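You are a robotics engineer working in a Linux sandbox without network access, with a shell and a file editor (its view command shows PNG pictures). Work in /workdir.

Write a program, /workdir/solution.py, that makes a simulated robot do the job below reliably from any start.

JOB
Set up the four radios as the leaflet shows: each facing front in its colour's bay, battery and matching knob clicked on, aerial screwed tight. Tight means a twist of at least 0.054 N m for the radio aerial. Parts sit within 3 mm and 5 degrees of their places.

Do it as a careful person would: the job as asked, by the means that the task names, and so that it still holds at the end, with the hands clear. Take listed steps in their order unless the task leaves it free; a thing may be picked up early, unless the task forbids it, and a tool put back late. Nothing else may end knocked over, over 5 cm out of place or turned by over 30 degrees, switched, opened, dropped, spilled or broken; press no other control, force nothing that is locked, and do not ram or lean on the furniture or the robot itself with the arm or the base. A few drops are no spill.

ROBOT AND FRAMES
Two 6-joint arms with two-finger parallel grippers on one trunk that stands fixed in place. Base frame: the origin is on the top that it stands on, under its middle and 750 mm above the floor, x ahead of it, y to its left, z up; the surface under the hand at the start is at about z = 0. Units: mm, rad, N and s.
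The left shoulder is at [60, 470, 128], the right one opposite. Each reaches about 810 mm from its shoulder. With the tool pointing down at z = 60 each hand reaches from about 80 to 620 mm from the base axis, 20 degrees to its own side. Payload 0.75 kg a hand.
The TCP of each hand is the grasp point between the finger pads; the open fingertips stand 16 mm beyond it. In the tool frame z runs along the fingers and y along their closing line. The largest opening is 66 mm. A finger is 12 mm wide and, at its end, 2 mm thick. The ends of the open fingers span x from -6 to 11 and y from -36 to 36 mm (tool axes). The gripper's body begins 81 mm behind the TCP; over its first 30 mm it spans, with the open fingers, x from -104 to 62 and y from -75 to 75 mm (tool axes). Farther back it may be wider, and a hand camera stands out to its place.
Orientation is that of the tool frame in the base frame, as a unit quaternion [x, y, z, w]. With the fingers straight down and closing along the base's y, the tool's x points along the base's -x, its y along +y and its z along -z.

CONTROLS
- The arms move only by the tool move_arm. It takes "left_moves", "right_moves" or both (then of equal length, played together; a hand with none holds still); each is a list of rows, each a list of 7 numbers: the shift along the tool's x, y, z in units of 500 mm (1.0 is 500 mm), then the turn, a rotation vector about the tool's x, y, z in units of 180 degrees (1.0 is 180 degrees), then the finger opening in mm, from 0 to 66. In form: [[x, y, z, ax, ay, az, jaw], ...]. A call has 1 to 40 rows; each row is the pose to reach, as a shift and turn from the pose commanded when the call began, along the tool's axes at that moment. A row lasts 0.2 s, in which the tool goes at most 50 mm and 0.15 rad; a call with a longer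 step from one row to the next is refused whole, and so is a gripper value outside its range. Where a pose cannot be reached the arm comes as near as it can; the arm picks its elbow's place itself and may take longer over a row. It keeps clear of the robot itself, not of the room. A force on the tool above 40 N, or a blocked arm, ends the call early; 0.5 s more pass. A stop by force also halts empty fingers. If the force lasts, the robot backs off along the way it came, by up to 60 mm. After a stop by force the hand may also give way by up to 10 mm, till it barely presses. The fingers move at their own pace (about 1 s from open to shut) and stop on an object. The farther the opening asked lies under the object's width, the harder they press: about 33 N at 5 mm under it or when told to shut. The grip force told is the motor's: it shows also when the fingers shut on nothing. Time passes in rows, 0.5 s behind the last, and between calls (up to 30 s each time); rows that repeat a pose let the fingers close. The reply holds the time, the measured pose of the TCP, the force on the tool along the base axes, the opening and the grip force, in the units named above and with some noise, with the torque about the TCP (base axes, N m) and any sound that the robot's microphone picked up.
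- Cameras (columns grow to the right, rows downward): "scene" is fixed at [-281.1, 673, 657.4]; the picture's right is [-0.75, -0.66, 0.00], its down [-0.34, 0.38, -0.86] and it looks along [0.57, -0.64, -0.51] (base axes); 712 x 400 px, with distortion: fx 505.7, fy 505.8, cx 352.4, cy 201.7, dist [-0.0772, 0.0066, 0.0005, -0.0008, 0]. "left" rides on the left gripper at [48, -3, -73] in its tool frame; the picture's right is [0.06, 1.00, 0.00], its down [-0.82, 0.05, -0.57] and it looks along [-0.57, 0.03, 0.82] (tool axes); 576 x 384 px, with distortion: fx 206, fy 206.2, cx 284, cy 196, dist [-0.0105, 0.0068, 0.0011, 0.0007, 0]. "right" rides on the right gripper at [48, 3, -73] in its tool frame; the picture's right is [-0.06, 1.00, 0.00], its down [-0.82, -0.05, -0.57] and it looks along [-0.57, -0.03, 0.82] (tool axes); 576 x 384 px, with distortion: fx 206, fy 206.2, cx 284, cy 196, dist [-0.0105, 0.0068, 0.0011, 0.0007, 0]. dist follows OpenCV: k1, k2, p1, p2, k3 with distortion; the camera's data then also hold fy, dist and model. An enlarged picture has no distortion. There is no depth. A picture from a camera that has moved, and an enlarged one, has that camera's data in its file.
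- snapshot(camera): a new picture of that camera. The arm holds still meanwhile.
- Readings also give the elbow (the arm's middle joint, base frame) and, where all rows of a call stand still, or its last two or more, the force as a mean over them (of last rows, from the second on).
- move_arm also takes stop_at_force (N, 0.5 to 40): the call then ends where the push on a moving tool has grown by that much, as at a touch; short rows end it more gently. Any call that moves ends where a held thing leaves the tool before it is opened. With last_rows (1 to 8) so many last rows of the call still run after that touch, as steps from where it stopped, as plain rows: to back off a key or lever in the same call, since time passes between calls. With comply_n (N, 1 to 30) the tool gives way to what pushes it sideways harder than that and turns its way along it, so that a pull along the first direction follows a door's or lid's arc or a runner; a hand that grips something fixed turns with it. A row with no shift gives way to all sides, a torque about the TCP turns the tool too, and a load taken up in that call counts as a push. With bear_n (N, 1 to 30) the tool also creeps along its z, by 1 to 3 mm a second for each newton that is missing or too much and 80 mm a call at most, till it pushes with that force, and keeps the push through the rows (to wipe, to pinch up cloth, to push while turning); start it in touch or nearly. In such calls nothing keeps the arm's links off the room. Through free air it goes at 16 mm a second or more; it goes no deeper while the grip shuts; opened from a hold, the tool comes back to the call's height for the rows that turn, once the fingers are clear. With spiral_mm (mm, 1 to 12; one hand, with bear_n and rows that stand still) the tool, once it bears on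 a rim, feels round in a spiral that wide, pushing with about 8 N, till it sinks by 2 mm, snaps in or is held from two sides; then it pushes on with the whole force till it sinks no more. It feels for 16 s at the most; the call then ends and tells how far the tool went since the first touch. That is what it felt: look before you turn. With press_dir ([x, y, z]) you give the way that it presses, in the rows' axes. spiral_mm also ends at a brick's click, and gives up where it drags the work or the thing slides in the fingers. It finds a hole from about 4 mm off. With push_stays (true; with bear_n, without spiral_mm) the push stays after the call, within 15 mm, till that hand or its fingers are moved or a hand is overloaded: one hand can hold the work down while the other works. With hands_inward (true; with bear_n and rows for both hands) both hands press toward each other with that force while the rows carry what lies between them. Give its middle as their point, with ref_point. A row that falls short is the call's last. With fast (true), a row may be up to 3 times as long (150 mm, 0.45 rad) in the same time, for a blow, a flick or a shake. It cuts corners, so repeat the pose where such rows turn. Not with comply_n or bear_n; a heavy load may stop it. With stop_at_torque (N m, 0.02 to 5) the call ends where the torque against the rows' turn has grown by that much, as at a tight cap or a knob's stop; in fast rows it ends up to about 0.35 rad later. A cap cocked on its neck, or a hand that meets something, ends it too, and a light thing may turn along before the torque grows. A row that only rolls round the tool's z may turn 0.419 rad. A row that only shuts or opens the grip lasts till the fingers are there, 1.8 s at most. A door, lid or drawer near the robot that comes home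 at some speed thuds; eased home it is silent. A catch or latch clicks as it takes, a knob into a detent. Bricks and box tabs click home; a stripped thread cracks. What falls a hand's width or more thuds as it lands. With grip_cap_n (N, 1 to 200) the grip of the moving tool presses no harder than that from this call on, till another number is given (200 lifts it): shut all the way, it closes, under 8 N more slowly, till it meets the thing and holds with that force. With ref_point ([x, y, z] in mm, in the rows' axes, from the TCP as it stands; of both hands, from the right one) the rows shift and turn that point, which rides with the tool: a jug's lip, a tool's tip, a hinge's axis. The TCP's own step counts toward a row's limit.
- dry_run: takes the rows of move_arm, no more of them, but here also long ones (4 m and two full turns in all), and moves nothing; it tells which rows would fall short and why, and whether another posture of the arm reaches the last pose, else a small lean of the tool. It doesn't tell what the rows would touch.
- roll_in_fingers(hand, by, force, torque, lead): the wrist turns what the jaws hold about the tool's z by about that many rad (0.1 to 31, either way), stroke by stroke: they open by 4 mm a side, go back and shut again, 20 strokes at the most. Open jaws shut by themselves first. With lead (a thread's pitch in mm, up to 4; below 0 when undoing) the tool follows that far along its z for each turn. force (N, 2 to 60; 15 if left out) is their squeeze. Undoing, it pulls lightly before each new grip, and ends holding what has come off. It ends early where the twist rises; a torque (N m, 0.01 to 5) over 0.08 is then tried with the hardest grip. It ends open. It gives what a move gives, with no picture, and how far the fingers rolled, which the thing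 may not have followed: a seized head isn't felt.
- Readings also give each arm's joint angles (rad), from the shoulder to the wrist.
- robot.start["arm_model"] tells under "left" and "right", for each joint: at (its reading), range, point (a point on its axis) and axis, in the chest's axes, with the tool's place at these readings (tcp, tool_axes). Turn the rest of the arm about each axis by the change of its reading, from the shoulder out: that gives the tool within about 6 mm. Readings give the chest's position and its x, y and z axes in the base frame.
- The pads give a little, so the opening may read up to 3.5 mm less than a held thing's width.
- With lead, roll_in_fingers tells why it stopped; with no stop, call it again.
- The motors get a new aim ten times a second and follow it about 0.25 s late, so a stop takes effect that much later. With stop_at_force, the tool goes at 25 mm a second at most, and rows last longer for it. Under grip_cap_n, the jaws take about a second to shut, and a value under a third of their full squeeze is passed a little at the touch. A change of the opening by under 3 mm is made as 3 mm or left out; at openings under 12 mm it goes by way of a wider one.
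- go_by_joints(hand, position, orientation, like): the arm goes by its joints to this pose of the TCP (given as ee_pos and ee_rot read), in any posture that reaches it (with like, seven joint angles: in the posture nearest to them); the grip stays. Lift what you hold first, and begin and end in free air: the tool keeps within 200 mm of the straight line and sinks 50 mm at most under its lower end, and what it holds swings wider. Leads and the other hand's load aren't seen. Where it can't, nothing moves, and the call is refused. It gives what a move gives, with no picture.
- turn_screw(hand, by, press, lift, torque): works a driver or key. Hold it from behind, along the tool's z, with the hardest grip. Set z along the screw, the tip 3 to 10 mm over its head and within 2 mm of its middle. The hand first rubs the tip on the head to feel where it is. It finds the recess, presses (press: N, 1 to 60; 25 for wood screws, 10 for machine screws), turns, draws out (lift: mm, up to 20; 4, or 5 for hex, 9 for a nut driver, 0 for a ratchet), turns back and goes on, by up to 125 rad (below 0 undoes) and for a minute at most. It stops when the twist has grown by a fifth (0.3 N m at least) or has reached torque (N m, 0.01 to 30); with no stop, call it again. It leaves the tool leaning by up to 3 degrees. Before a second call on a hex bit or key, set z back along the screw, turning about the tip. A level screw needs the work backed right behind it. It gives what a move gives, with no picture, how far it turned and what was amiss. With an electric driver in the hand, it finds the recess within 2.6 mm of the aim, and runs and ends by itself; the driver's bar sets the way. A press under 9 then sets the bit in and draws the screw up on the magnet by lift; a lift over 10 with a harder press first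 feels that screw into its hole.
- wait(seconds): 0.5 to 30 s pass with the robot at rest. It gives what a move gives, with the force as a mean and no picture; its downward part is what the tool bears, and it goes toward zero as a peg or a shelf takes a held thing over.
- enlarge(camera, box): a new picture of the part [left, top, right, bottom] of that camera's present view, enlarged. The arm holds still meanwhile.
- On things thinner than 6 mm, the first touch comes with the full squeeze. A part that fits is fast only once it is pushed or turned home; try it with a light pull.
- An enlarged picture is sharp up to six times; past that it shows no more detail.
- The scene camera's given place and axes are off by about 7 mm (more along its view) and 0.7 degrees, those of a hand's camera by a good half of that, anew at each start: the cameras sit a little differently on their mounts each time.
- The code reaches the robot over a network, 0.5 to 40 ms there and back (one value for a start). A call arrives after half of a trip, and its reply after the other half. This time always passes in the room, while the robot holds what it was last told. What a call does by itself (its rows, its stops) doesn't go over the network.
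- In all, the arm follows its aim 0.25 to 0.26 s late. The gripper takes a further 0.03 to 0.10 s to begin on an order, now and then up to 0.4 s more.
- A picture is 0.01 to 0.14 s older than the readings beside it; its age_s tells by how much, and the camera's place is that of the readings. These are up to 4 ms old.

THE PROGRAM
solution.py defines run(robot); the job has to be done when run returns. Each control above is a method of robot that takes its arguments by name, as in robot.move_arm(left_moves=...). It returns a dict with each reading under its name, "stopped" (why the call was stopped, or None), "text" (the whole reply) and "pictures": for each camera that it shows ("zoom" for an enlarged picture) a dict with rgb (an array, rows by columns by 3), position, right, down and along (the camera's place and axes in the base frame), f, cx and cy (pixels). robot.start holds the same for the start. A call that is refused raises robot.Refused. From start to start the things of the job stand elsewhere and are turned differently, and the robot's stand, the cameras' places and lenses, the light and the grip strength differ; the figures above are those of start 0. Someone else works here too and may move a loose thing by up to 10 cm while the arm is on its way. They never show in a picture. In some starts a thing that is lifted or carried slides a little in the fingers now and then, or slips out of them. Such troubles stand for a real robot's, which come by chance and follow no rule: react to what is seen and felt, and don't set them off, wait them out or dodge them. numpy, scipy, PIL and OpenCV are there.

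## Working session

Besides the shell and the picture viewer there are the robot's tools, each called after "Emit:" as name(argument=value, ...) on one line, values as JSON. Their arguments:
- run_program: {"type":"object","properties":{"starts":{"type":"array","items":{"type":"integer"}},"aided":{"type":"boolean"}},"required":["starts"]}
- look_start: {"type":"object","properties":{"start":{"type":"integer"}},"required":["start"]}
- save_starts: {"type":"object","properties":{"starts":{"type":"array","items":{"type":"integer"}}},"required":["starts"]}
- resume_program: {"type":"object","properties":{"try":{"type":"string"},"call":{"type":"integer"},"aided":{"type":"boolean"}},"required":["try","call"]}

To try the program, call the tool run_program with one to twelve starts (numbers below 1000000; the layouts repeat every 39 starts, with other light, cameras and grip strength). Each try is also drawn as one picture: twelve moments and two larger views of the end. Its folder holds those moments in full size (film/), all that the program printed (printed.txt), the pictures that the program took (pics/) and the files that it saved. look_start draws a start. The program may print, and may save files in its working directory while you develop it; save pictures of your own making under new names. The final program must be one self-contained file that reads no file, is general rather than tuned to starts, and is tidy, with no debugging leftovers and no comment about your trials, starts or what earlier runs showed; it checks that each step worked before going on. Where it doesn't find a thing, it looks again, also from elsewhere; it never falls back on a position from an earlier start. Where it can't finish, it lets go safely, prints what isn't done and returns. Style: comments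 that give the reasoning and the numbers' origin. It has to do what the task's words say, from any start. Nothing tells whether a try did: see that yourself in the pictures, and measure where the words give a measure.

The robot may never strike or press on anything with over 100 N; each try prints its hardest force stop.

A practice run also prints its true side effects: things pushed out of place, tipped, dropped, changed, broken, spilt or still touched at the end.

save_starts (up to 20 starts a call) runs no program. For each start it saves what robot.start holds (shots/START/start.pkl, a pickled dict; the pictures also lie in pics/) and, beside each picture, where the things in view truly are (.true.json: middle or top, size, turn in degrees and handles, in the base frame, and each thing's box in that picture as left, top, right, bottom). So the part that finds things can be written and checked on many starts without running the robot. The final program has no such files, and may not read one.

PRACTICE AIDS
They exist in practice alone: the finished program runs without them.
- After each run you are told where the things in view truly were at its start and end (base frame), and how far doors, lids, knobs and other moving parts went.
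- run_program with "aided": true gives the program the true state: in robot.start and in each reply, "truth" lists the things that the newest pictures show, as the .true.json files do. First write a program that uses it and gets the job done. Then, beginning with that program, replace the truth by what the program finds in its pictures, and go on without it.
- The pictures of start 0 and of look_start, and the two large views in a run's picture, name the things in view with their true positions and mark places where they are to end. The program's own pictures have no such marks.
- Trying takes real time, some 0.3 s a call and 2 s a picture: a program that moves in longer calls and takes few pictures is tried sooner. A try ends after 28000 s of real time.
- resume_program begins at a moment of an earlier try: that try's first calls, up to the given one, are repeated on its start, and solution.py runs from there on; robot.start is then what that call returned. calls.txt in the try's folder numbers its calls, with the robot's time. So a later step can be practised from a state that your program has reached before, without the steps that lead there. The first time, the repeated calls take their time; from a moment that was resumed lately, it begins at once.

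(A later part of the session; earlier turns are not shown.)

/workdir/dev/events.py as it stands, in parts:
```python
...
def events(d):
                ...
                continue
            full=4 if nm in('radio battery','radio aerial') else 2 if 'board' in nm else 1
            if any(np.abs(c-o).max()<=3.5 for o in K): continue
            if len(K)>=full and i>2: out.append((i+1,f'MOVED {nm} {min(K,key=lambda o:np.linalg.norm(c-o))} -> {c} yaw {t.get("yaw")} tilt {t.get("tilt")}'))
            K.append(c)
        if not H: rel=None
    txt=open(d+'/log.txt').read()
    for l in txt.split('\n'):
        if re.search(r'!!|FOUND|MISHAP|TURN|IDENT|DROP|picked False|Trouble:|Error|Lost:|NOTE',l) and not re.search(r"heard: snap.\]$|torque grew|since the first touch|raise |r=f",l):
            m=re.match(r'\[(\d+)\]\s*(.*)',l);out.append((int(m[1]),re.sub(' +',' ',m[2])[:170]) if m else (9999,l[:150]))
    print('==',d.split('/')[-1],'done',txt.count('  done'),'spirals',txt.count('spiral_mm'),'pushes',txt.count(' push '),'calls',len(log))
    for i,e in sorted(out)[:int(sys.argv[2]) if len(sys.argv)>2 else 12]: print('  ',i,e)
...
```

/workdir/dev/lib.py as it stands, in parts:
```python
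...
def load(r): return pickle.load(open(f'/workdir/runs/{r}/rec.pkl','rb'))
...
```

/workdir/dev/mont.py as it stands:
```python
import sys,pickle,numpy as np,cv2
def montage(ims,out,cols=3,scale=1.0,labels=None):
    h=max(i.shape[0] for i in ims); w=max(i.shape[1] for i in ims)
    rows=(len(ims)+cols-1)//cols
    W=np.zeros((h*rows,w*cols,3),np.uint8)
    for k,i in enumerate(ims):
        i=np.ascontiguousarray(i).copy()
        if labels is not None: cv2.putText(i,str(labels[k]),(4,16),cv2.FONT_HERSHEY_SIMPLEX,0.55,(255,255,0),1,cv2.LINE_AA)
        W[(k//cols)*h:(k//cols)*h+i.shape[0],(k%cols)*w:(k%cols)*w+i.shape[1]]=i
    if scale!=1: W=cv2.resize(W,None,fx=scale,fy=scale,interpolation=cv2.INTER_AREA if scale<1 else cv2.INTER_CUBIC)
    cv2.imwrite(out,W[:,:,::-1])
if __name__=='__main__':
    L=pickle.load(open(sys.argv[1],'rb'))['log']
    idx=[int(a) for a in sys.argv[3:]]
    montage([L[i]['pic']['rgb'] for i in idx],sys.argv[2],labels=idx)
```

```bash
cd /workdir/dev; python - <<'E'
from lib import *
st,log,notes=load('061_start205')
for i in list(range(634,644))+list(range(711,730)):
    n,k,r=log[i]
    t={t['name']:t for t in r.get('truth') or []}
    g=lambda n:(t[n]['centre'],t[n].get('yaw'),t[n].get('tilt')) if n in t else None
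    print(i+1,n,len(k.get('right_moves',[])),r.get('time_s'),r.get('right_ee_pos'),r.get('right_wrist_force'),r.get('right_gripper_width'),g('radio charger'),g('yellow crew radio' if i>700 else 'red crew radio'),r.get('stopped'))
print(log[721][2]['text'])
E
```

```text
635 move_arm 1 832.6 [355.7, -0.0, 150.2] [0.6, 3.7, 6.7] 12.7 ([240.0, 63.0, 17.0], 155.0, 0) ([341.0, 1.0, 66.0], 155.0, 1) None
636 enlarge 0 None None None None ([240.0, 63.0, 17.0], 155.0, 0) ([341.0, 1.0, 66.0], 155.0, 1) None
637 enlarge 0 None None None None ([240.0, 63.0, 17.0], 155.0, 0) ([341.0, 1.0, 66.0], 155.0, 1) None
638 move_arm 1 833.7 [355.3, 0.2, 150.0] [2.1, 4.9, 11.5] 12.7 ([240.0, 63.0, 17.0], 155.0, 0) ([341.0, 1.0, 66.0], 155.0, 1) None
639 move_arm 1 834.5 [355.9, -0.4, 158.9] [-4.1, -5.9, -3.7] 12.7 ([240.0, 63.0, 17.0], 155.0, 0) ([342.0, 1.0, 75.0], 155.0, 0) None
640 move_arm 2 835.6 [356.6, 0.8, 143.4] [2.1, 3.4, -0.2] 21.7 ([240.0, 63.0, 17.0], 155.0, 0) ([341.0, 1.0, 66.0], 155.0, 0) None
641 move_arm 1 836.5 [356.7, -0.1, 158.6] [4.5, 6.4, 0.8] 21.7 ([240.0, 63.0, 17.0], 155.0, 0) ([341.0, 1.0, 66.0], 155.0, 0) None
642 move_arm 15 840.0 [357.0, -0.2, 161.8] [3.7, 5.9, 1.3] 21.7 ([240.0, 63.0, 17.0], 155.0, 0) ([341.0, 1.0, 66.0], 155.0, 0) None
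643 enlarge 0 None None None None ([240.0, 63.0, 17.0], 155.0, 0) ([341.0, 1.0, 66.0], 155.0, 0) None
644 move_arm 1 840.9 [352.5, 2.1, 152.6] [4.6, 6.9, 2.1] 21.7 ([240.0, 63.0, 17.0], 155.0, 0) ([341.0, 1.0, 66.0], 155.0, 0) None
712 move_arm 1 935.1 [284.0, 34.6, 157.0] [-1.6, -3.0, -1.3] 12.7 ([240.0, 63.0, 17.0], 155.0, 0) ([270.0, 34.0, 66.0], 155.0, 0) None
713 move_arm 1 935.9 [283.8, 35.0, 153.9] [-2.5, -6.5, -2.7] 12.7 ([240.0, 63.0, 17.0], 155.0, 0) ([270.0, 34.0, 66.0], 155.0, 0) None
714 move_arm 1 936.6 [283.1, 35.5, 151.6] [-0.8, -2.8, -0.6] 12.7 ([240.0, 63.0, 17.0], 155.0, 0) ([270.0, 34.0, 66.0], 155.0, 0) None
715 move_arm 3 953.6 [283.5, 36.4, 149.7] [3.4, 2.3, 14.6] 12.8 ([240.0, 63.0, 17.0], 155.0, 0) ([270.0, 35.0, 66.0], 155.0, 1) None
716 enlarge 0 None None None None ([240.0, 63.0, 17.0], 155.0, 0) ([270.0, 35.0, 66.0], 155.0, 1) None
717 enlarge 0 None None None None ([240.0, 63.0, 17.0], 155.0, 0) ([270.0, 35.0, 66.0], 155.0, 1) None
718 move_arm 20 958.3 [284.0, 36.0, 147.9] [1.2, -2.4, 6.8] 12.7 ([240.0, 63.0, 17.0], 155.0, 0) ([270.0, 35.0, 66.0], 155.0, 1) None
719 move_arm 1 959.0 [282.9, 36.7, 148.9] [-2.1, -6.7, -3.8] 12.7 ([240.0, 63.0, 17.0], 155.0, 0) ([269.0, 35.0, 66.0], 155.0, 2) None
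720 move_arm 2 960.2 [280.8, 38.7, 144.5] [2.5, 4.1, 1.9] 21.8 ([240.0, 63.0, 17.0], 155.0, 0) ([270.0, 34.0, 66.0], 156.0, 0) None
721 move_arm 1 960.9 [280.8, 38.1, 141.6] [4.1, 7.7, 1.5] 21.6 ([240.0, 63.0, 17.0], 155.0, 0) ([270.0, 34.0, 66.0], 156.0, 0) None
722 move_arm 15 964.7 [278.3, 37.9, 150.1] [1.6, 4.3, 1.0] 21.7 ([242.0, 1.0, 17.0], 178.0, 0) ([280.0, -15.0, 66.0], 178.0, 0) None
723 enlarge 0 None None None None ([242.0, 1.0, 17.0], 178.0, 0) ([280.0, -15.0, 66.0], 178.0, 0) None
724 move_arm 2 965.9 [279.1, 37.6, 143.1] [3.3, 6.9, 0.9] 35.7 ([242.0, 1.0, 17.0], 178.0, 0) ([280.0, -15.0, 66.0], 178.0, 0) None
725 move_arm 8 968.0 [279.1, 34.5, 202.2] [0.6, 0.5, -1.1] 35.7 ([242.0, 1.0, 17.0], 178.0, 0) ([280.0, -15.0, 66.0], 178.0, 0) None
726 move_arm 2 969.4 [279.3, 34.2, 206.4] [1.9, 5.9, 1.8] 65.7 ([242.0, 1.0, 17.0], 178.0, 0) ([280.0, -15.0, 66.0], 178.0, 0) None
727 move_arm 1 970.2 [282.1, 33.4, 214.4] [-1.0, -1.9, -1.5] 65.7 ([242.0, 1.0, 17.0], 178.0, 0) ([280.0, -15.0, 66.0], 178.0, 0) None
728 move_arm 1 971.0 [283.6, 33.3, 207.1] [3.6, 6.3, 1.7] 65.7 ([242.0, 1.0, 17.0], 178.0, 0) ([280.0, -15.0, 66.0], 178.0, 0) None
729 enlarge 0 None None None None ([242.0, 1.0, 17.0], 178.0, 0) ([280.0, -15.0, 66.0], 178.0, 0) None
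730 snapshot 0 None None None None ([242.0, 1.0, 17.0], 178.0, 0) ([280.0, -15.0, 66.0], 178.0, 0) None
time_s: 964.7
left_ee_pos: [271.6, 436.1, 299.4]
left_ee_rot: [-0.033, 0.999, 0.027, 0.022]
left_wrist_force: [0.1, 0.0, -1.0]
left_wrist_torque: [0.0, 0.01, -0.01]
left_gripper_width: 65.6
left_grasp_force: 0.1
left_joint angles: [0.216, -0.468, 0.0, 1.782, -0.063, 1.798, 0.267]
left_elbow: [-19.9, 488.2, 422.9]
right_ee_pos: [278.3, 37.9, 150.1]
right_ee_rot: [0.906, 0.424, -0.008, 0.002]
right_wrist_force: [1.6, 4.3, 1.0]
right_wrist_torque: [-0.06, 0.05, -0.03]
right_gripper_width: 21.7
right_grasp_force: 0.1
right_joint angles: [1.162, 0.84, 0.0, 0.508, 0.009, 1.806, -2.855]
right_elbow: [165.2, -228.1, 284.0]
right joints allow a turn about the tool's z of: [5.76, -0.175]
chest position: [-0.0, -0.0, 128.0]
chest axes: [[1.0, 0.0, 0.0], [0.0, 1.0, 0.0], [0.0, 0.0, 1.0]]
```

```bash
cd /workdir/dev; cat > t61.py <<'E'
from lib import *
for d in sorted(glob.glob('/workdir/runs/061*')):
    st,log,notes=load(os.path.basename(d));last={};out=[]
    for i,(n,k,r) in enumerate(log):
        if n!='move_arm': continue
        for s in ('left','right'):
            p=np.array(r[s+'_ee_pos'])
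            if s+'_moves' in k and s in last and len(k)==1 and np.abs(np.array(k[s+'_moves'])[:,:6]).max()<1e-9:
                out.append((np.linalg.norm(p-last[s]),r[s+'_joint angles'][3],i+1,s[0]))
            last[s]=p
    a=np.array([o[:2] for o in out])
    print(d[-8:],len(out),'median %.1f'%np.median(a[:,0]),'>4:',[(round(float(o[0])),)+o[1:] for o in out if o[0]>4][:14])
E
python t61.py
```

```text
start197 104 median 0.7 >4: [(4, 1.143, 167, 'l'), (5, 1.093, 594, 'l')]
start198 110 median 0.7 >4: [(4, 1.183, 794, 'r')]
start199 118 median 0.6 >4: []
start200 114 median 0.8 >4: [(4, 0.869, 85, 'r')]
start201 116 median 0.8 >4: [(5, 0.651, 372, 'l')]
start202 112 median 0.7 >4: []
start203 126 median 0.7 >4: []
start204 106 median 0.8 >4: []
start205 117 median 0.8 >4: [(4, 0.489, 135, 'r'), (4, 0.473, 443, 'r'), (16, 0.489, 640, 'r'), (6, 0.503, 655, 'r'), (7, 0.536, 657, 'r'), (5, 0.48, 720, 'r'), (7, 0.532, 724, 'r'), (4, 0.497, 726, 'r'), (5, 0.496, 744, 'l')]
start206 126 median 0.7 >4: []
start207 120 median 0.8 >4: []
start208 122 median 0.7 >4: []
```

```bash
cd /workdir; sed -i "s/|since the first touch|/|since the first touch|\\\\['head pan[^']*'\\\\]|head pan.*snap|/" dev/events.py; for s in 201 203 207 208; do python dev/events.py 061_start$s 30 | grep -v "MOVED\|IDENT" | cut -c1-160; done
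```

```text
== 061_start201 done 16 spirals 7 pushes 8 calls 990
   107 !! move_arm ['head pan, tilt: [0.047, 0.941]', 'stopped in row 5 (left hand): the held thing left the tool; the commanded pose is now the measured one']
   107 MISHAP the red radio is not in the fingers any more __init__ dropped
   134 FOUND AGAIN red radio [203. -49.2 20.5] tilt 90 yaw 101 buried 0.0
   136 TURN red radio right merit 10.3 open 66 pick z [-6.3 -1.2 -7.7] x up 0.64 goal [ 100. -195. 0.] tilt 0 z [ 6.7 -3.9 -6.4]
   161 SLID red crew radio -29 at [  88. -196.  189.] tilt 1
   352 SLID blue crew radio 6 at [342.  -4. 101.] tilt 1
== 061_start203 done 16 spirals 7 pushes 8 calls 1050
   111 SLID green crew radio 5 at [189. -52. 193.] tilt 0
   155 picked False left yellow radio w 65.8 None
   170 SLID yellow crew radio -5 at [261. -61. 192.] tilt 9
   392 SLID radio battery 7 at [110. -51. 180.] tilt 2
   783 !! move_arm ['heard: thud', 'stopped in row 11 (left hand): the held thing left the tool; the commanded pose is now the measured one']
   783 MISHAP the aerial is not in the fingers any more __init__ dropped
   819 FOUND AGAIN aerial [287.4 89.2 7.9] tilt 90 yaw 50 buried 0.0
   822 TURN aerial right merit 14.8 open 28 pick z [-3.8 3.2 -8.7] x up 0.50 goal [ 137.5 -201.3 7. ] tilt 90 z [-3.6 3.5 -8.6]
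   870 TURN aerial right merit 13.6 open 28 pick z [ 4.7 -4.4 -7.7] x up -0.64 goal [ 115. -195. 0.] tilt 0 z [-7.3 -2.2 -6.4]
   903 SLID radio aerial -19 at [ 120. -198.  225.] tilt 1
== 061_start207 done 16 spirals 5 pushes 8 calls 1028
   71 !! move_arm ['heard: thud', 'stopped in row 7 (right hand): the held thing left the tool; the commanded pose is now the measured one']
   71 MISHAP the red radio is not in the fingers any more __init__ dropped
   71 SLID red crew radio 128 at [ 355. -367.   63.] tilt 0
   109 FOUND AGAIN red radio [ 362. -374. 62.2] tilt 0 yaw -92 buried 0.0
   279 !! move_arm ['stopped in row 6 (right hand): the held thing left the tool; the commanded pose is now the measured one']
   279 MISHAP the battery is not in the fingers any more __init__ dropped
   279 SLID radio battery 100 at [ 286. -245.   55.] tilt 0
   308 FOUND AGAIN battery [ 294.1 -250.7 55. ] tilt 0 yaw -92 buried 13.5
   324 !! move_arm ['stopped in row 6 (right hand): the held thing left the tool; the commanded pose is now the measured one']
   324 MISHAP the battery is not in the fingers any more __init__ dropped
   324 SLID radio battery 127 at [ 252. -251.   34.] tilt 87
   349 FOUND AGAIN battery [ 260.8 -256.5 34.8] tilt 88 yaw -70 buried 0.0
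   351 TURN battery right merit 12.3 open 59 pick z [ 7.2 2.7 -6.4] x up 0.77 goal [ 100. -195. 0.] tilt 0 z [ 3.1 -5.3 -7.9]
   610 SLID green channel knob 5 at [181.  19. 149.] tilt 1
   652 SLID blue channel knob 5 at [103.  17. 158.] tilt 0
   843 SLID radio aerial 5 at [122.  17. 223.] tilt 1
== 061_start208 done 16 spirals 9 pushes 8 calls 1074
   179 SLID yellow crew radio 7 at [196.  65. 190.] tilt 1
   539 MISHAP the blue knob is not where it was __init__ pick
   563 FOUND AGAIN blue knob [ 231.2 -269.9 17.5] tilt 0 yaw -8 buried 0.0
   900 !! move_arm ['stopped in row 9 (left hand): the held thing left the tool; the commanded pose is now the measured one']
   900 MISHAP the aerial is not in the fingers any more __init__ dropped
   900 SLID radio aerial 159 at [224. 450.  40.] tilt 0
   942 FOUND AGAIN aerial [214.8 455.1 40. ] tilt 0 yaw 0 buried 13.5
```

Emit:
run_program(starts=[209,210,211,212,213,214,215,216,217,218,219,220], aided=true)

```text
start 209: the program ran to its end; ended at 1210 s after 883 calls; force stops 0; side effects: none; picture: runs/062_start209/film.png
truly, at the start (base frame, mm): radio charger middle [249.0, -10.0, 17.0], turned 161.0 degrees; red crew radio middle [364.0, -373.0, 63.0], turned -92.0 degrees; yellow crew radio middle [367.0, 372.0, 63.0], turned -90.0 degrees; green crew radio middle [368.0, -253.0, 63.0], turned -92.0 degrees; blue crew radio middle [367.0, 252.0, 63.0], turned -90.0 degrees; radio battery middle [294.0, -371.0, 55.0], turned -92.0 degrees; red channel knob middle [223.0, 344.0, 18.0], turned -90.0 degrees; radio aerial middle [221.0, -341.0, 40.0], turned -92.0 degrees; radio battery middle [297.0, 372.0, 55.0], turned -90.0 degrees; yellow channel knob middle [223.0, 224.0, 18.0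], turned -90.0 degrees; radio aerial middle [223.0, 400.0, 40.0], turned -90.0 degrees; radio battery middle [297.0, -251.0, 55.0], turned -92.0 degrees; green channel knob middle [220.0, -397.0, 18.0], turned -92.0 degrees; radio aerial middle [224.0, -221.0, 40.0], turned -92.0 degrees; radio battery middle [297.0, 252.0, 55.0], turned -90.0 degrees; blue channel knob middle [231.0, -259.0, 18.0], turned -124.0 degrees
truly, at the end (base frame, mm): radio charger middle [249.0, -10.0, 17.0], turned 161.0 degrees; red crew radio middle [356.0, -61.0, 66.0], turned 162.0 degrees; yellow crew radio middle [282.0, -36.0, 66.0], turned 162.0 degrees; green crew radio middle [208.0, -12.0, 66.0], turned 162.0 degrees; blue crew radio middle [134.0, 14.0, 66.0], turned 162.0 degrees; radio battery middle [278.0, -47.0, 64.0], turned 162.0 degrees; red channel knob middle [345.0, -48.0, 119.0], turned 29.0 degrees; radio aerial middle [296.0, -31.0, 141.0], turned 140.0 degrees; radio battery middle [204.0, -22.0, 64.0], turned 162.0 degrees; yellow channel knob middle [272.0, -23.0, 119.0], turned -133.0 degrees; radio aerial middle [222.0, -7.0, 141.0], turned -162.0 degrees; radio battery middle [352.0, -72.0, 64.0], turned 162.0 degrees; green channel knob middle [198.0, 1.0, 119.0], turned 97.0 degrees; radio aerial middle [370.0, -56.0, 141.0], turned 107.0 degrees; radio battery middle [130.0, 3.0, 64.0], turned 162.0 degrees; blue channel knob middle [124.0, 26.0, 119.0], turned 32.0 degrees
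All four radios are set up.

start 210: the program ran to its end; ended at 1196 s after 906 calls; force stops 0; side effects: none; picture: runs/062_start210/film.png
truly, at the start (base frame, mm): radio charger middle [203.0, -6.0, 17.0], turned 126.0 degrees; red crew radio middle [367.0, -372.0, 63.0], turned -90.0 degrees; yellow crew radio middle [352.0, 367.0, 63.0], turned -91.0 degrees; green crew radio middle [352.0, -271.0, 63.0], turned -116.0 degrees; blue crew radio middle [349.0, 247.0, 63.0], turned -91.0 degrees; radio battery middle [297.0, -372.0, 55.0], turned -90.0 degrees; red channel knob middle [208.0, 343.0, 18.0], turned -91.0 degrees; radio aerial middle [223.0, -344.0, 40.0], turned -90.0 degrees; radio battery middle [282.0, 369.0, 55.0], turned -91.0 degrees; yellow channel knob middle [205.0, 223.0, 18.0], turned -91.0 degrees; radio aerial middle [209.0, 399.0, 40.0], turned -91.0 degrees; radio battery middle [297.0, -252.0, 55.0], turned -90.0 degrees; green channel knob middle [239.0, -409.0, 18.0], turned 84.0 degrees; radio aerial middle [223.0, -224.0, 40.0], turned -90.0 degrees; radio battery middle [279.0, 249.0, 55.0], turned -91.0 degrees; blue channel knob middle [241.0, -260.0, 18.0], turned -31.0 degrees
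truly, at the end (base frame, mm): radio charger middle [203.0, -6.0, 17.0], turned 126.0 degrees; red crew radio middle [261.0, -109.0, 66.0], turned 127.0 degrees; yellow crew radio middle [215.0, -46.0, 66.0], turned 127.0 degrees; green crew radio middle [169.0, 18.0, 66.0], turned 127.0 degrees; blue crew radio middle [123.0, 81.0, 66.0], turned 127.0 degrees; radio battery middle [206.0, -52.0, 64.0], turned 126.0 degrees; red channel knob middle [260.0, -93.0, 119.0], turned -10.0 degrees; radio aerial middle [229.0, -50.0, 141.0], turned 86.0 degrees; radio battery middle [160.0, 11.0, 64.0], turned 127.0 degrees; yellow channel knob middle [214.0, -29.0, 119.0], turned -171.0 degrees; radio aerial middle [138.0, 76.0, 141.0], turned 161.0 degrees; radio battery middle [251.0, -116.0, 64.0], turned 126.0 degrees; green channel knob middle [168.0, 34.0, 119.0], turned -75.0 degrees; radio aerial middle [275.0, -114.0, 141.0], turned 72.0 degrees; radio battery middle [114.0, 74.0, 64.0], turned 127.0 degrees; blue channel knob middle [122.0, 97.0, 119.0], turned -71.0 degrees
All four radios are set up.

start 211: the program ran to its end; ended at 1138 s after 912 calls; force stops 0; side effects: none; picture: runs/062_start211/film.png
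truly, at the start (base frame, mm): radio charger middle [293.0, -9.0, 17.0], turned -93.0 degrees; red crew radio middle [367.0, -372.0, 63.0], turned -90.0 degrees; yellow crew radio middle [367.0, 372.0, 63.0], turned -90.0 degrees; green crew radio middle [367.0, -252.0, 63.0], turned -90.0 degrees; blue crew radio middle [367.0, 252.0, 63.0], turned -90.0 degrees; radio battery middle [297.0, -372.0, 55.0], turned -90.0 degrees; red channel knob middle [223.0, 344.0, 18.0], turned -90.0 degrees; radio aerial middle [223.0, -344.0, 40.0], turned -90.0 degrees; radio battery middle [297.0, 372.0, 55.0], turned -90.0 degrees; yellow channel knob middle [223.0, 224.0, 18.0], turned -90.0 degrees; radio aerial middle [223.0, 400.0, 40.0], turned -90.0 degrees; radio battery middle [297.0, -252.0, 55.0], turned -90.0 degrees; green channel knob middle [223.0, -400.0, 18.0], turned -90.0 degrees; radio aerial middle [223.0, -224.0, 40.0], turned -90.0 degrees; radio battery middle [297.0, 252.0, 55.0], turned -90.0 degrees; blue channel knob middle [223.0, -280.0, 18.0], turned -90.0 degrees
truly, at the end (base frame, mm): radio charger middle [293.0, -9.0, 17.0], turned -93.0 degrees; red crew radio middle [313.0, 107.0, 66.0], turned -93.0 degrees; yellow crew radio middle [309.0, 29.0, 66.0], turned -92.0 degrees; green crew radio middle [305.0, -49.0, 66.0], turned -92.0 degrees; blue crew radio middle [300.0, -126.0, 66.0], turned -93.0 degrees; radio battery middle [312.0, -127.0, 64.0], turned -93.0 degrees; red channel knob middle [304.0, 94.0, 119.0], turned -48.0 degrees; radio aerial middle [292.0, -113.0, 141.0], turned -133.0 degrees; radio battery middle [325.0, 107.0, 64.0], turned -92.0 degrees; yellow channel knob middle [299.0, 16.0, 119.0], turned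 -32.0 degrees; radio aerial middle [305.0, 120.0, 141.0], turned -55.0 degrees; radio battery middle [316.0, -49.0, 64.0], turned -93.0 degrees; green channel knob middle [295.0, -62.0, 119.0], turned -113.0 degrees; radio aerial middle [296.0, -36.0, 141.0], turned -149.0 degrees; radio battery middle [320.0, 29.0, 64.0], turned -92.0 degrees; blue channel knob middle [291.0, -139.0, 119.0], turned -137.0 degrees
All four radios are set up.

start 212: the program ran to its end; ended at 1169 s after 874 calls; force stops 0; side effects: none; picture: runs/062_start212/film.png
truly, at the start (base frame, mm): radio charger middle [245.0, 60.0, 17.0], turned -143.0 degrees; red crew radio middle [322.0, -319.0, 63.0], turned -97.0 degrees; yellow crew radio middle [377.0, 423.0, 63.0], turned -88.0 degrees; green crew radio middle [336.0, -200.0, 63.0], turned -97.0 degrees; blue crew radio middle [381.0, 303.0, 63.0], turned -88.0 degrees; radio battery middle [253.0, -311.0, 55.0], turned -97.0 degrees; red channel knob middle [234.0, 391.0, 18.0], turned -88.0 degrees; radio aerial middle [183.0, -274.0, 40.0], turned -97.0 degrees; radio battery middle [307.0, 421.0, 55.0], turned -88.0 degrees; yellow channel knob middle [251.0, 252.0, 18.0], turned 44.0 degrees; radio aerial middle [233.0, 447.0, 40.0], turned -88.0 degrees; radio battery middle [267.0, -191.0, 55.0], turned -97.0 degrees; green channel knob middle [176.0, -330.0, 18.0], turned -97.0 degrees; radio aerial middle [197.0, -155.0, 40.0], turned -97.0 degrees; radio battery middle [311.0, 301.0, 55.0], turned -88.0 degrees; blue channel knob middle [190.0, -211.0, 18.0], turned -97.0 degrees
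truly, at the end (base frame, mm): radio charger middle [246.0, 60.0, 17.0], turned -143.0 degrees; red crew radio middle [348.0, 119.0, 66.0], turned -143.0 degrees; yellow crew radio middle [285.0, 72.0, 66.0], turned -143.0 degrees; green crew radio middle [223.0, 26.0, 66.0], turned -143.0 degrees; blue crew radio middle [160.0, -21.0, 66.0], turned -142.0 degrees; radio battery middle [167.0, -30.0, 64.0], turned -143.0 degrees; red channel knob middle [332.0, 118.0, 119.0], turned -96.0 degrees; radio aerial middle [165.0, -6.0, 141.0], turned 159.0 degrees; radio battery middle [355.0, 110.0, 64.0], turned -143.0 degrees; yellow channel knob middle [269.0, 71.0, 119.0], turned 35.0 degrees; radio aerial middle [352.0, 134.0, 141.0], turned -137.0 degrees; radio battery middle [230.0, 17.0, 64.0], turned -142.0 degrees; green channel knob middle [207.0, 25.0, 119.0], turned 165.0 degrees; radio aerial middle [227.0, 40.0, 141.0], turned 154.0 degrees; radio battery middle [292.0, 63.0, 64.0], turned -143.0 degrees; blue channel knob middle [144.0, -22.0, 119.0], turned 152.0 degrees
All four radios are set up.

start 213: the program ran to its end; ended at 1347 s after 997 calls; force stops 0; side effects: none; picture: runs/062_start213/film.png
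truly, at the start (base frame, mm): radio charger middle [295.0, 8.0, 17.0], turned 76.0 degrees; red crew radio middle [365.0, -386.0, 63.0], turned -39.0 degrees; yellow crew radio middle [367.0, 372.0, 63.0], turned -90.0 degrees; green crew radio middle [368.0, -267.0, 63.0], turned -98.0 degrees; blue crew radio middle [367.0, 252.0, 63.0], turned -90.0 degrees; radio battery middle [297.0, -372.0, 55.0], turned -90.0 degrees; red channel knob middle [223.0, 344.0, 18.0], turned -90.0 degrees; radio aerial middle [223.0, -344.0, 40.0], turned -90.0 degrees; radio battery middle [297.0, 372.0, 55.0], turned -90.0 degrees; yellow channel knob middle [223.0, 224.0, 18.0], turned -90.0 degrees; radio aerial middle [223.0, 400.0, 40.0], turned -90.0 degrees; radio battery middle [297.0, -252.0, 55.0], turned -90.0 degrees; radio aerial middle [223.0, -224.0, 40.0], turned -90.0 degrees; radio battery middle [297.0, 252.0, 55.0], turned -90.0 degrees; blue channel knob middle [223.0, -280.0, 18.0], turned -90.0 degrees; pen cap middle [619.0, -303.0, 102.0], turned 27.0 degrees
truly, at the end (base frame, mm): radio charger middle [295.0, 8.0, 17.0], turned 76.0 degrees; red crew radio middle [253.0, -102.0, 66.0], turned 76.0 degrees; yellow crew radio middle [272.0, -26.0, 66.0], turned 76.0 degrees; green crew radio middle [290.0, 50.0, 66.0], turned 77.0 degrees; blue crew radio middle [309.0, 126.0, 66.0], turned 77.0 degrees; radio battery middle [261.0, -23.0, 64.0], turned 76.0 degrees; red channel knob middle [265.0, -91.0, 119.0], turned -59.0 degrees; radio aerial middle [277.0, -40.0, 141.0], turned 51.0 degrees; radio battery middle [279.0, 52.0, 64.0], turned 77.0 degrees; yellow channel knob middle [284.0, -15.0, 119.0], turned 137.0 degrees; radio aerial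 middle [296.0, 35.0, 141.0], turned 112.0 degrees; radio battery middle [242.0, -99.0, 64.0], turned 76.0 degrees; green channel knob middle [302.0, 61.0, 119.0], turned 130.0 degrees; radio aerial middle [259.0, -116.0, 141.0], turned 21.0 degrees; radio battery middle [298.0, 128.0, 64.0], turned 77.0 degrees; blue channel knob middle [321.0, 137.0, 119.0], turned -149.0 degrees
All four radios are set up.

start 214: the program ran to its end; ended at 1127 s after 904 calls; force stops 0; side effects: none; picture: runs/062_start214/film.png
truly, at the start (base frame, mm): radio charger middle [248.0, -51.0, 17.0], turned -80.0 degrees; red crew radio middle [373.0, -414.0, 63.0], turned -89.0 degrees; yellow crew radio middle [352.0, 310.0, 63.0], turned 148.0 degrees; green crew radio middle [363.0, -289.0, 63.0], turned 26.0 degrees; blue crew radio middle [367.0, 202.0, 63.0], turned -90.0 degrees; radio battery middle [302.0, -415.0, 55.0], turned -89.0 degrees; red channel knob middle [223.0, 294.0, 18.0], turned -90.0 degrees; radio aerial middle [228.0, -388.0, 40.0], turned -89.0 degrees; radio battery middle [297.0, 322.0, 55.0], turned -90.0 degrees; yellow channel knob middle [223.0, 174.0, 18.0], turned -90.0 degrees; radio aerial middle [223.0, 350.0, 40.0], turned -90.0 degrees; radio battery middle [301.0, -295.0, 55.0], turned -89.0 degrees; green channel knob middle [229.0, -444.0, 18.0], turned -89.0 degrees; radio aerial middle [226.0, -268.0, 40.0], turned -89.0 degrees; radio battery middle [297.0, 202.0, 55.0], turned -90.0 degrees; blue channel knob middle [227.0, -324.0, 18.0], turned -89.0 degrees
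truly, at the end (base frame, mm): radio charger middle [248.0, -51.0, 17.0], turned -80.0 degrees; red crew radio middle [241.0, 67.0, 66.0], turned -79.0 degrees; yellow crew radio middle [255.0, -10.0, 66.0], turned -79.0 degrees; green crew radio middle [269.0, -86.0, 66.0], turned -79.0 degrees; blue crew radio middle [283.0, -163.0, 66.0], turned -79.0 degrees; radio battery middle [294.0, -161.0, 64.0], turned -78.0 degrees; red channel knob middle [235.0, 52.0, 119.0], turned -34.0 degrees; radio aerial middle [272.0, -153.0, 141.0], turned -119.0 degrees; radio battery middle [266.0, -7.0, 64.0], turned -79.0 degrees; yellow channel knob middle [249.0, -25.0, 119.0], turned -19.0 degrees; radio aerial middle [230.0, 77.0, 141.0], turned -43.0 degrees; radio battery middle [280.0, -84.0, 64.0], turned -80.0 degrees; radio aerial middle [258.0, -76.0, 141.0], turned -121.0 degrees; radio battery middle [252.0, 69.0, 64.0], turned -79.0 degrees; blue channel knob middle [277.0, -178.0, 119.0], turned -122.0 degrees; radio aerial middle [244.0, 1.0, 141.0], turned -29.0 degrees
All four radios are set up.

start 215: the program ran to its end; ended at 1401 s after 991 calls; force stops 0; side effects: none; picture: runs/062_start215/film.png
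truly, at the start (base frame, mm): radio charger middle [264.0, -21.0, 17.0], turned 49.0 degrees; red crew radio middle [354.0, -369.0, 63.0], turned -116.0 degrees; yellow crew radio middle [367.0, 372.0, 63.0], turned -90.0 degrees; green crew radio middle [355.0, -236.0, 63.0], turned -106.0 degrees; blue crew radio middle [367.0, 252.0, 63.0], turned -90.0 degrees; radio battery middle [297.0, -372.0, 55.0], turned -90.0 degrees; radio aerial middle [223.0, -344.0, 40.0], turned -90.0 degrees; radio battery middle [297.0, 372.0, 55.0], turned -90.0 degrees; yellow channel knob middle [231.0, 205.0, 18.0], turned 164.0 degrees; radio aerial middle [223.0, 400.0, 40.0], turned -90.0 degrees; radio battery middle [297.0, -252.0, 55.0], turned -90.0 degrees; green channel knob middle [213.0, -399.0, 18.0], turned 125.0 degrees; radio aerial middle [223.0, -224.0, 40.0], turned -90.0 degrees; radio battery middle [297.0, 252.0, 55.0], turned -90.0 degrees; blue channel knob middle [223.0, -280.0, 18.0], turned -90.0 degrees; radio aerial middle [223.0, 280.0, 40.0], turned -90.0 degrees
truly, at the end (base frame, mm): radio charger middle [264.0, -21.0, 17.0], turned 49.0 degrees; red crew radio middle [177.0, -101.0, 66.0], turned 50.0 degrees; yellow crew radio middle [228.0, -41.0, 66.0], turned 50.0 degrees; green crew radio middle [279.0, 18.0, 66.0], turned 50.0 degrees; blue crew radio middle [330.0, 77.0, 66.0], turned 50.0 degrees; radio battery middle [219.0, -34.0, 64.0], turned 50.0 degrees; red channel knob middle [193.0, -96.0, 119.0], turned -37.0 degrees; radio aerial middle [227.0, -57.0, 141.0], turned 9.0 degrees; radio battery middle [270.0, 25.0, 64.0], turned 50.0 degrees; yellow channel knob middle [243.0, -37.0, 119.0], turned -42.0 degrees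; radio aerial middle [328.0, 62.0, 141.0], turned 84.0 degrees; radio battery middle [168.0, -93.0, 64.0], turned 50.0 degrees; green channel knob middle [294.0, 22.0, 119.0], turned -123.0 degrees; radio aerial middle [176.0, -116.0, 141.0], turned -5.0 degrees; radio battery middle [321.0, 85.0, 64.0], turned 50.0 degrees; blue channel knob middle [345.0, 82.0, 119.0], turned 173.0 degrees
All four radios are set up.

start 216: the program ran to its end; ended at 1314 s after 956 calls; force stops 0; side effects: none; picture: runs/062_start216/film.png
truly, at the start (base frame, mm): radio charger middle [227.0, 46.0, 17.0], turned 97.0 degrees; red crew radio middle [360.0, -312.0, 63.0], turned -176.0 degrees; yellow crew radio middle [365.0, 390.0, 63.0], turned -135.0 degrees; green crew radio middle [367.0, -202.0, 63.0], turned -90.0 degrees; blue crew radio middle [367.0, 292.0, 63.0], turned -93.0 degrees; radio battery middle [297.0, -322.0, 55.0], turned -90.0 degrees; red channel knob middle [228.0, 392.0, 18.0], turned -93.0 degrees; radio aerial middle [223.0, -294.0, 40.0], turned -90.0 degrees; radio battery middle [303.0, 416.0, 55.0], turned -93.0 degrees; yellow channel knob middle [212.0, 258.0, 18.0], turned -10.0 degrees; radio aerial middle [231.0, 448.0, 40.0], turned -93.0 degrees; radio battery middle [297.0, -202.0, 55.0], turned -90.0 degrees; green channel knob middle [223.0, -350.0, 18.0], turned -90.0 degrees; radio aerial middle [223.0, -174.0, 40.0], turned -90.0 degrees; radio battery middle [296.0, 296.0, 55.0], turned -93.0 degrees; blue channel knob middle [216.0, -214.0, 18.0], turned 166.0 degrees
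truly, at the end (base frame, mm): radio charger middle [227.0, 46.0, 17.0], turned 97.0 degrees; red crew radio middle [227.0, -72.0, 66.0], turned 98.0 degrees; yellow crew radio middle [218.0, 6.0, 66.0], turned 98.0 degrees; green crew radio middle [209.0, 83.0, 66.0], turned 97.0 degrees; blue crew radio middle [199.0, 161.0, 66.0], turned 98.0 degrees; radio battery middle [206.0, 5.0, 64.0], turned 98.0 degrees; red channel knob middle [234.0, -57.0, 119.0], turned 110.0 degrees; radio aerial middle [228.0, -5.0, 141.0], turned 57.0 degrees; radio battery middle [197.0, 82.0, 64.0], turned 98.0 degrees; yellow channel knob middle [225.0, 21.0, 119.0], turned -122.0 degrees; radio aerial middle [219.0, 72.0, 141.0], turned 115.0 degrees; radio battery middle [216.0, -73.0, 64.0], turned 98.0 degrees; green channel knob middle [216.0, 98.0, 119.0], turned 125.0 degrees; radio aerial middle [238.0, -83.0, 141.0], turned 45.0 degrees; radio battery middle [188.0, 159.0, 64.0], turned 98.0 degrees; blue channel knob middle [206.0, 175.0, 119.0], turned 10.0 degrees
All four radios are set up.

start 217: the program ran to its end; ended at 1122 s after 891 calls; force stops 0; side effects: none; picture: runs/062_start217/film.png
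truly, at the start (base frame, mm): radio charger middle [247.0, 40.0, 17.0], turned -34.0 degrees; red crew radio middle [351.0, -373.0, 63.0], turned -90.0 degrees; yellow crew radio middle [367.0, 372.0, 63.0], turned -90.0 degrees; green crew radio middle [350.0, -253.0, 63.0], turned -90.0 degrees; blue crew radio middle [367.0, 252.0, 63.0], turned -90.0 degrees; red channel knob middle [223.0, 344.0, 18.0], turned -90.0 degrees; radio aerial middle [207.0, -346.0, 40.0], turned -90.0 degrees; radio battery middle [297.0, 372.0, 55.0], turned -90.0 degrees; yellow channel knob middle [212.0, 212.0, 18.0], turned 162.0 degrees; radio aerial middle [223.0, 400.0, 40.0], turned -90.0 degrees; radio battery middle [280.0, -254.0, 55.0], turned -90.0 degrees; radio aerial middle [206.0, -226.0, 40.0], turned -90.0 degrees; radio battery middle [297.0, 252.0, 55.0], turned -90.0 degrees; blue channel knob middle [213.0, -275.0, 18.0], turned -102.0 degrees; radio aerial middle [223.0, 280.0, 40.0], turned -90.0 degrees; crew radio parts board middle [279.0, -314.0, 12.0], turned -90.0 degrees
truly, at the end (base frame, mm): radio charger middle [247.0, 40.0, 17.0], turned -34.0 degrees; red crew radio middle [158.0, 117.0, 66.0], turned -33.0 degrees; yellow crew radio middle [222.0, 73.0, 66.0], turned -33.0 degrees; green crew radio middle [287.0, 29.0, 66.0], turned -34.0 degrees; blue crew radio middle [351.0, -15.0, 66.0], turned -34.0 degrees; radio battery middle [358.0, -5.0, 64.0], turned -34.0 degrees; red channel knob middle [164.0, 102.0, 119.0], turned 9.0 degrees; radio aerial middle [336.0, -15.0, 141.0], turned -75.0 degrees; radio battery middle [164.0, 127.0, 64.0], turned -34.0 degrees; yellow channel knob middle [228.0, 58.0, 119.0], turned -66.0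 degrees; radio aerial middle [143.0, 116.0, 141.0], turned 0.0 degrees; radio battery middle [293.0, 39.0, 64.0], turned -34.0 degrees; green channel knob middle [293.0, 14.0, 119.0], turned -97.0 degrees; radio aerial middle [271.0, 29.0, 141.0], turned -93.0 degrees; radio battery middle [228.0, 83.0, 64.0], turned -34.0 degrees; blue channel knob middle [358.0, -30.0, 119.0], turned -104.0 degrees
All four radios are set up.

start 218: the program ran to its end; ended at 1229 s after 945 calls; force stops 0; side effects: none; picture: runs/062_start218/film.png
truly, at the start (base frame, mm): radio charger middle [256.0, -5.0, 17.0], turned -92.0 degrees; red crew radio middle [367.0, -372.0, 63.0], turned -90.0 degrees; yellow crew radio middle [373.0, 365.0, 63.0], turned -89.0 degrees; green crew radio middle [367.0, -252.0, 63.0], turned -90.0 degrees; blue crew radio middle [376.0, 245.0, 63.0], turned -89.0 degrees; radio battery middle [297.0, -372.0, 55.0], turned -90.0 degrees; red channel knob middle [230.0, 334.0, 18.0], turned -89.0 degrees; radio aerial middle [223.0, -344.0, 40.0], turned -90.0 degrees; radio battery middle [303.0, 364.0, 55.0], turned -89.0 degrees; yellow channel knob middle [233.0, 214.0, 18.0], turned -89.0 degrees; radio aerial middle [229.0, 390.0, 40.0], turned -89.0 degrees; radio battery middle [297.0, -252.0, 55.0], turned -90.0 degrees; green channel knob middle [210.0, -419.0, 18.0], turned -7.0 degrees; radio aerial middle [223.0, -224.0, 40.0], turned -90.0 degrees; radio battery middle [306.0, 244.0, 55.0], turned -89.0 degrees; blue channel knob middle [223.0, -280.0, 18.0], turned -90.0 degrees
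truly, at the end (base frame, mm): radio charger middle [256.0, -5.0, 17.0], turned -92.0 degrees; red crew radio middle [274.0, 112.0, 66.0], turned -91.0 degrees; yellow crew radio middle [271.0, 34.0, 66.0], turned -91.0 degrees; green crew radio middle [270.0, -44.0, 66.0], turned -91.0 degrees; blue crew radio middle [268.0, -122.0, 66.0], turned -91.0 degrees; radio battery middle [279.0, -123.0, 64.0], turned -92.0 degrees; red channel knob middle [264.0, 98.0, 119.0], turned -44.0 degrees; radio aerial middle [259.0, -110.0, 141.0], turned -132.0 degrees; radio battery middle [285.0, 111.0, 64.0], turned -91.0 degrees; yellow channel knob middle [262.0, 20.0, 119.0], turned -43.0 degrees; radio aerial middle [265.0, 124.0, 141.0], turned -54.0 degrees; radio battery middle [281.0, -44.0, 64.0], turned -91.0 degrees; green channel knob middle [260.0, -58.0, 119.0], turned -35.0 degrees; radio aerial middle [261.0, -32.0, 141.0], turned -148.0 degrees; radio battery middle [283.0, 34.0, 64.0], turned -91.0 degrees; blue channel knob middle [258.0, -136.0, 119.0], turned -155.0 degrees
All four radios are set up.

start 219: the program ran to its end; ended at 1116 s after 898 calls; force stops 0; side effects: none; picture: runs/062_start219/film.png
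truly, at the start (base frame, mm): radio charger middle [253.0, 5.0, 17.0], turned -86.0 degrees; red crew radio middle [367.0, -372.0, 63.0], turned -90.0 degrees; yellow crew radio middle [352.0, 372.0, 63.0], turned -88.0 degrees; green crew radio middle [367.0, -252.0, 63.0], turned -90.0 degrees; blue crew radio middle [356.0, 252.0, 63.0], turned -88.0 degrees; radio battery middle [297.0, -372.0, 55.0], turned -90.0 degrees; radio aerial middle [223.0, -344.0, 40.0], turned -90.0 degrees; radio battery middle [281.0, 369.0, 55.0], turned -88.0 degrees; yellow channel knob middle [230.0, 218.0, 18.0], turned 21.0 degrees; radio aerial middle [207.0, 394.0, 40.0], turned -88.0 degrees; radio battery middle [297.0, -252.0, 55.0], turned -90.0 degrees; green channel knob middle [223.0, -400.0, 18.0], turned -90.0 degrees; radio aerial middle [223.0, -224.0, 40.0], turned -90.0 degrees; radio battery middle [286.0, 249.0, 55.0], turned -88.0 degrees; blue channel knob middle [223.0, -280.0, 18.0], turned -90.0 degrees; radio aerial middle [211.0, 274.0, 40.0], turned -88.0 degrees
truly, at the end (base frame, mm): radio charger middle [254.0, 5.0, 17.0], turned -86.0 degrees; red crew radio middle [260.0, 123.0, 66.0], turned -85.0 degrees; yellow crew radio middle [265.0, 45.0, 66.0], turned -85.0 degrees; green crew radio middle [270.0, -33.0, 66.0], turned -85.0 degrees; blue crew radio middle [275.0, -110.0, 66.0], turned -85.0 degrees; radio battery middle [286.0, -110.0, 64.0], turned -86.0 degrees; red channel knob middle [252.0, 109.0, 119.0], turned -37.0 degrees; radio aerial middle [265.0, -99.0, 141.0], turned -125.0 degrees; radio battery middle [272.0, 124.0, 64.0], turned -86.0 degrees; yellow channel knob middle [257.0, 31.0, 119.0], turned 72.0 degrees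; radio aerial middle [250.0, 135.0, 141.0], turned -47.0 degrees; radio battery middle [282.0, -32.0, 64.0], turned -85.0 degrees; green channel knob middle [262.0, -47.0, 119.0], turned -130.0 degrees; radio aerial middle [260.0, -21.0, 141.0], turned -141.0 degrees; radio battery middle [277.0, 46.0, 64.0], turned -86.0 degrees; blue channel knob middle [267.0, -125.0, 119.0], turned -130.0 degrees
All four radios are set up.

start 220: the program ran to its end; ended at 1121 s after 876 calls; force stops 0; side effects: none; picture: runs/062_start220/film.png
truly, at the start (base frame, mm): radio charger middle [304.0, -53.0, 17.0], turned -65.0 degrees; red crew radio middle [367.0, -422.0, 63.0], turned -90.0 degrees; yellow crew radio middle [367.0, 322.0, 63.0], turned -90.0 degrees; green crew radio middle [372.0, -313.0, 63.0], turned -12.0 degrees; blue crew radio middle [349.0, 206.0, 63.0], turned 113.0 degrees; radio battery middle [297.0, -422.0, 55.0], turned -90.0 degrees; red channel knob middle [214.0, 287.0, 18.0], turned 50.0 degrees; radio aerial middle [223.0, -394.0, 40.0], turned -90.0 degrees; radio battery middle [297.0, 322.0, 55.0], turned -90.0 degrees; yellow channel knob middle [223.0, 174.0, 18.0], turned -90.0 degrees; radio aerial middle [223.0, 350.0, 40.0], turned -90.0 degrees; radio battery middle [297.0, -302.0, 55.0], turned -90.0 degrees; green channel knob middle [223.0, -450.0, 18.0], turned -90.0 degrees; radio aerial middle [223.0, -274.0, 40.0], turned -90.0 degrees; radio battery middle [297.0, 202.0, 55.0], turned -90.0 degrees; blue channel knob middle [223.0, -330.0, 18.0], turned -90.0 degrees
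truly, at the end (base frame, mm): radio charger middle [304.0, -53.0, 17.0], turned -65.0 degrees; red crew radio middle [268.0, 59.0, 66.0], turned -65.0 degrees; yellow crew radio middle [300.0, -12.0, 66.0], turned -64.0 degrees; green crew radio middle [333.0, -82.0, 66.0], turned -65.0 degrees; blue crew radio middle [366.0, -153.0, 66.0], turned -65.0 degrees; radio battery middle [376.0, -148.0, 64.0], turned -65.0 degrees; red channel knob middle [265.0, 43.0, 119.0], turned 122.0 degrees; radio aerial middle [352.0, -146.0, 141.0], turned -103.0 degrees; radio battery middle [278.0, 64.0, 64.0], turned -65.0 degrees; yellow channel knob middle [298.0, -28.0, 119.0], turned -2.0 degrees; radio aerial middle [254.0, 67.0, 141.0], turned -29.0 degrees; radio battery middle [343.0, -77.0, 64.0], turned -65.0 degrees; green channel knob middle [331.0, -98.0, 119.0], turned -64.0 degrees; radio aerial middle [320.0, -75.0, 141.0], turned -119.0 degrees; radio battery middle [310.0, -7.0, 64.0], turned -64.0 degrees; blue channel knob middle [363.0, -169.0, 119.0], turned -108.0 degrees
All four radios are set up.
```

```bash
cd /workdir; python dev/events.py 062 40 | grep -v "MOVED\|IDENT\|SLID\|left the tool" | cut -c1-150; cat dev/tq.py
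```

```text
== 062_start209 done 16 spirals 8 pushes 8 calls 883
== 062_start210 done 16 spirals 5 pushes 8 calls 906
== 062_start211 done 16 spirals 4 pushes 8 calls 912
   478 MISHAP the green knob is not where it was __init__ pick
   508 FOUND AGAIN green knob [ 265.9 -372.5 17.5] tilt 0 yaw -12 buried 0.0
== 062_start212 done 16 spirals 11 pushes 8 calls 874
   152 picked False right green radio w 65.8 None
== 062_start213 done 16 spirals 7 pushes 9 calls 997
== 062_start214 done 16 spirals 5 pushes 8 calls 904
== 062_start215 done 16 spirals 7 pushes 9 calls 991
   119 picked False right green radio w 65.8 None
   133 MISHAP the green radio is not in the fingers any more __init__ dropped
   161 FOUND AGAIN green radio [ 365.7 -243.7 62.2] tilt 0 yaw -107 buried 0.0
== 062_start216 done 16 spirals 8 pushes 8 calls 956
   456 MISHAP the green knob is not in the fingers any more __init__ dropped
   489 FOUND AGAIN green knob [110.8 -45.2 8.5] tilt 0 yaw -14 buried 0.0
== 062_start217 done 16 spirals 6 pushes 8 calls 891
   110 picked False left red radio w 65.9 None
== 062_start218 done 16 spirals 6 pushes 8 calls 945
   187 MISHAP the yellow radio is not in the fingers any more __init__ dropped
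   216 FOUND AGAIN yellow radio [371. 373.7 62.2] tilt 0 yaw -88 buried 0.0
   438 picked False left battery w 65.1 None
== 062_start219 done 16 spirals 7 pushes 8 calls 898
== 062_start220 done 16 spirals 6 pushes 9 calls 876
from lib import *
# twist read at each torque stop, against the twist read in the free strokes before it
for d in sorted(glob.glob('/workdir/runs/'+sys.argv[1]+'*')):
    st,log,_=load(os.path.basename(d));out=[];free=[];stops=[]
    for n,k,r in log:
        if 'stop_at_torque' in k:
            s='left' if 'left_moves' in k else 'right';tq=r[s+'_wrist_torque'][2]
            (stops if 'torque' in (r['stopped'] or '') else free).append(tq)
        elif n=='move_arm' and stops and any(v[-1][-1]==66 for kk,v in k.items() if kk.endswith('moves')):
            out.append('%.2f|'%np.median(free)+','.join('%.2f'%x for x in stops));free=[];stops=[]
    print(os.path.basename(d),out)
st,log,_=load('053_start172')
print([r['text'] for n,k,r in log if 'stop_at_torque' in k and r['stopped']][0])
print(log[-1][2]['truth'][-3:])
```

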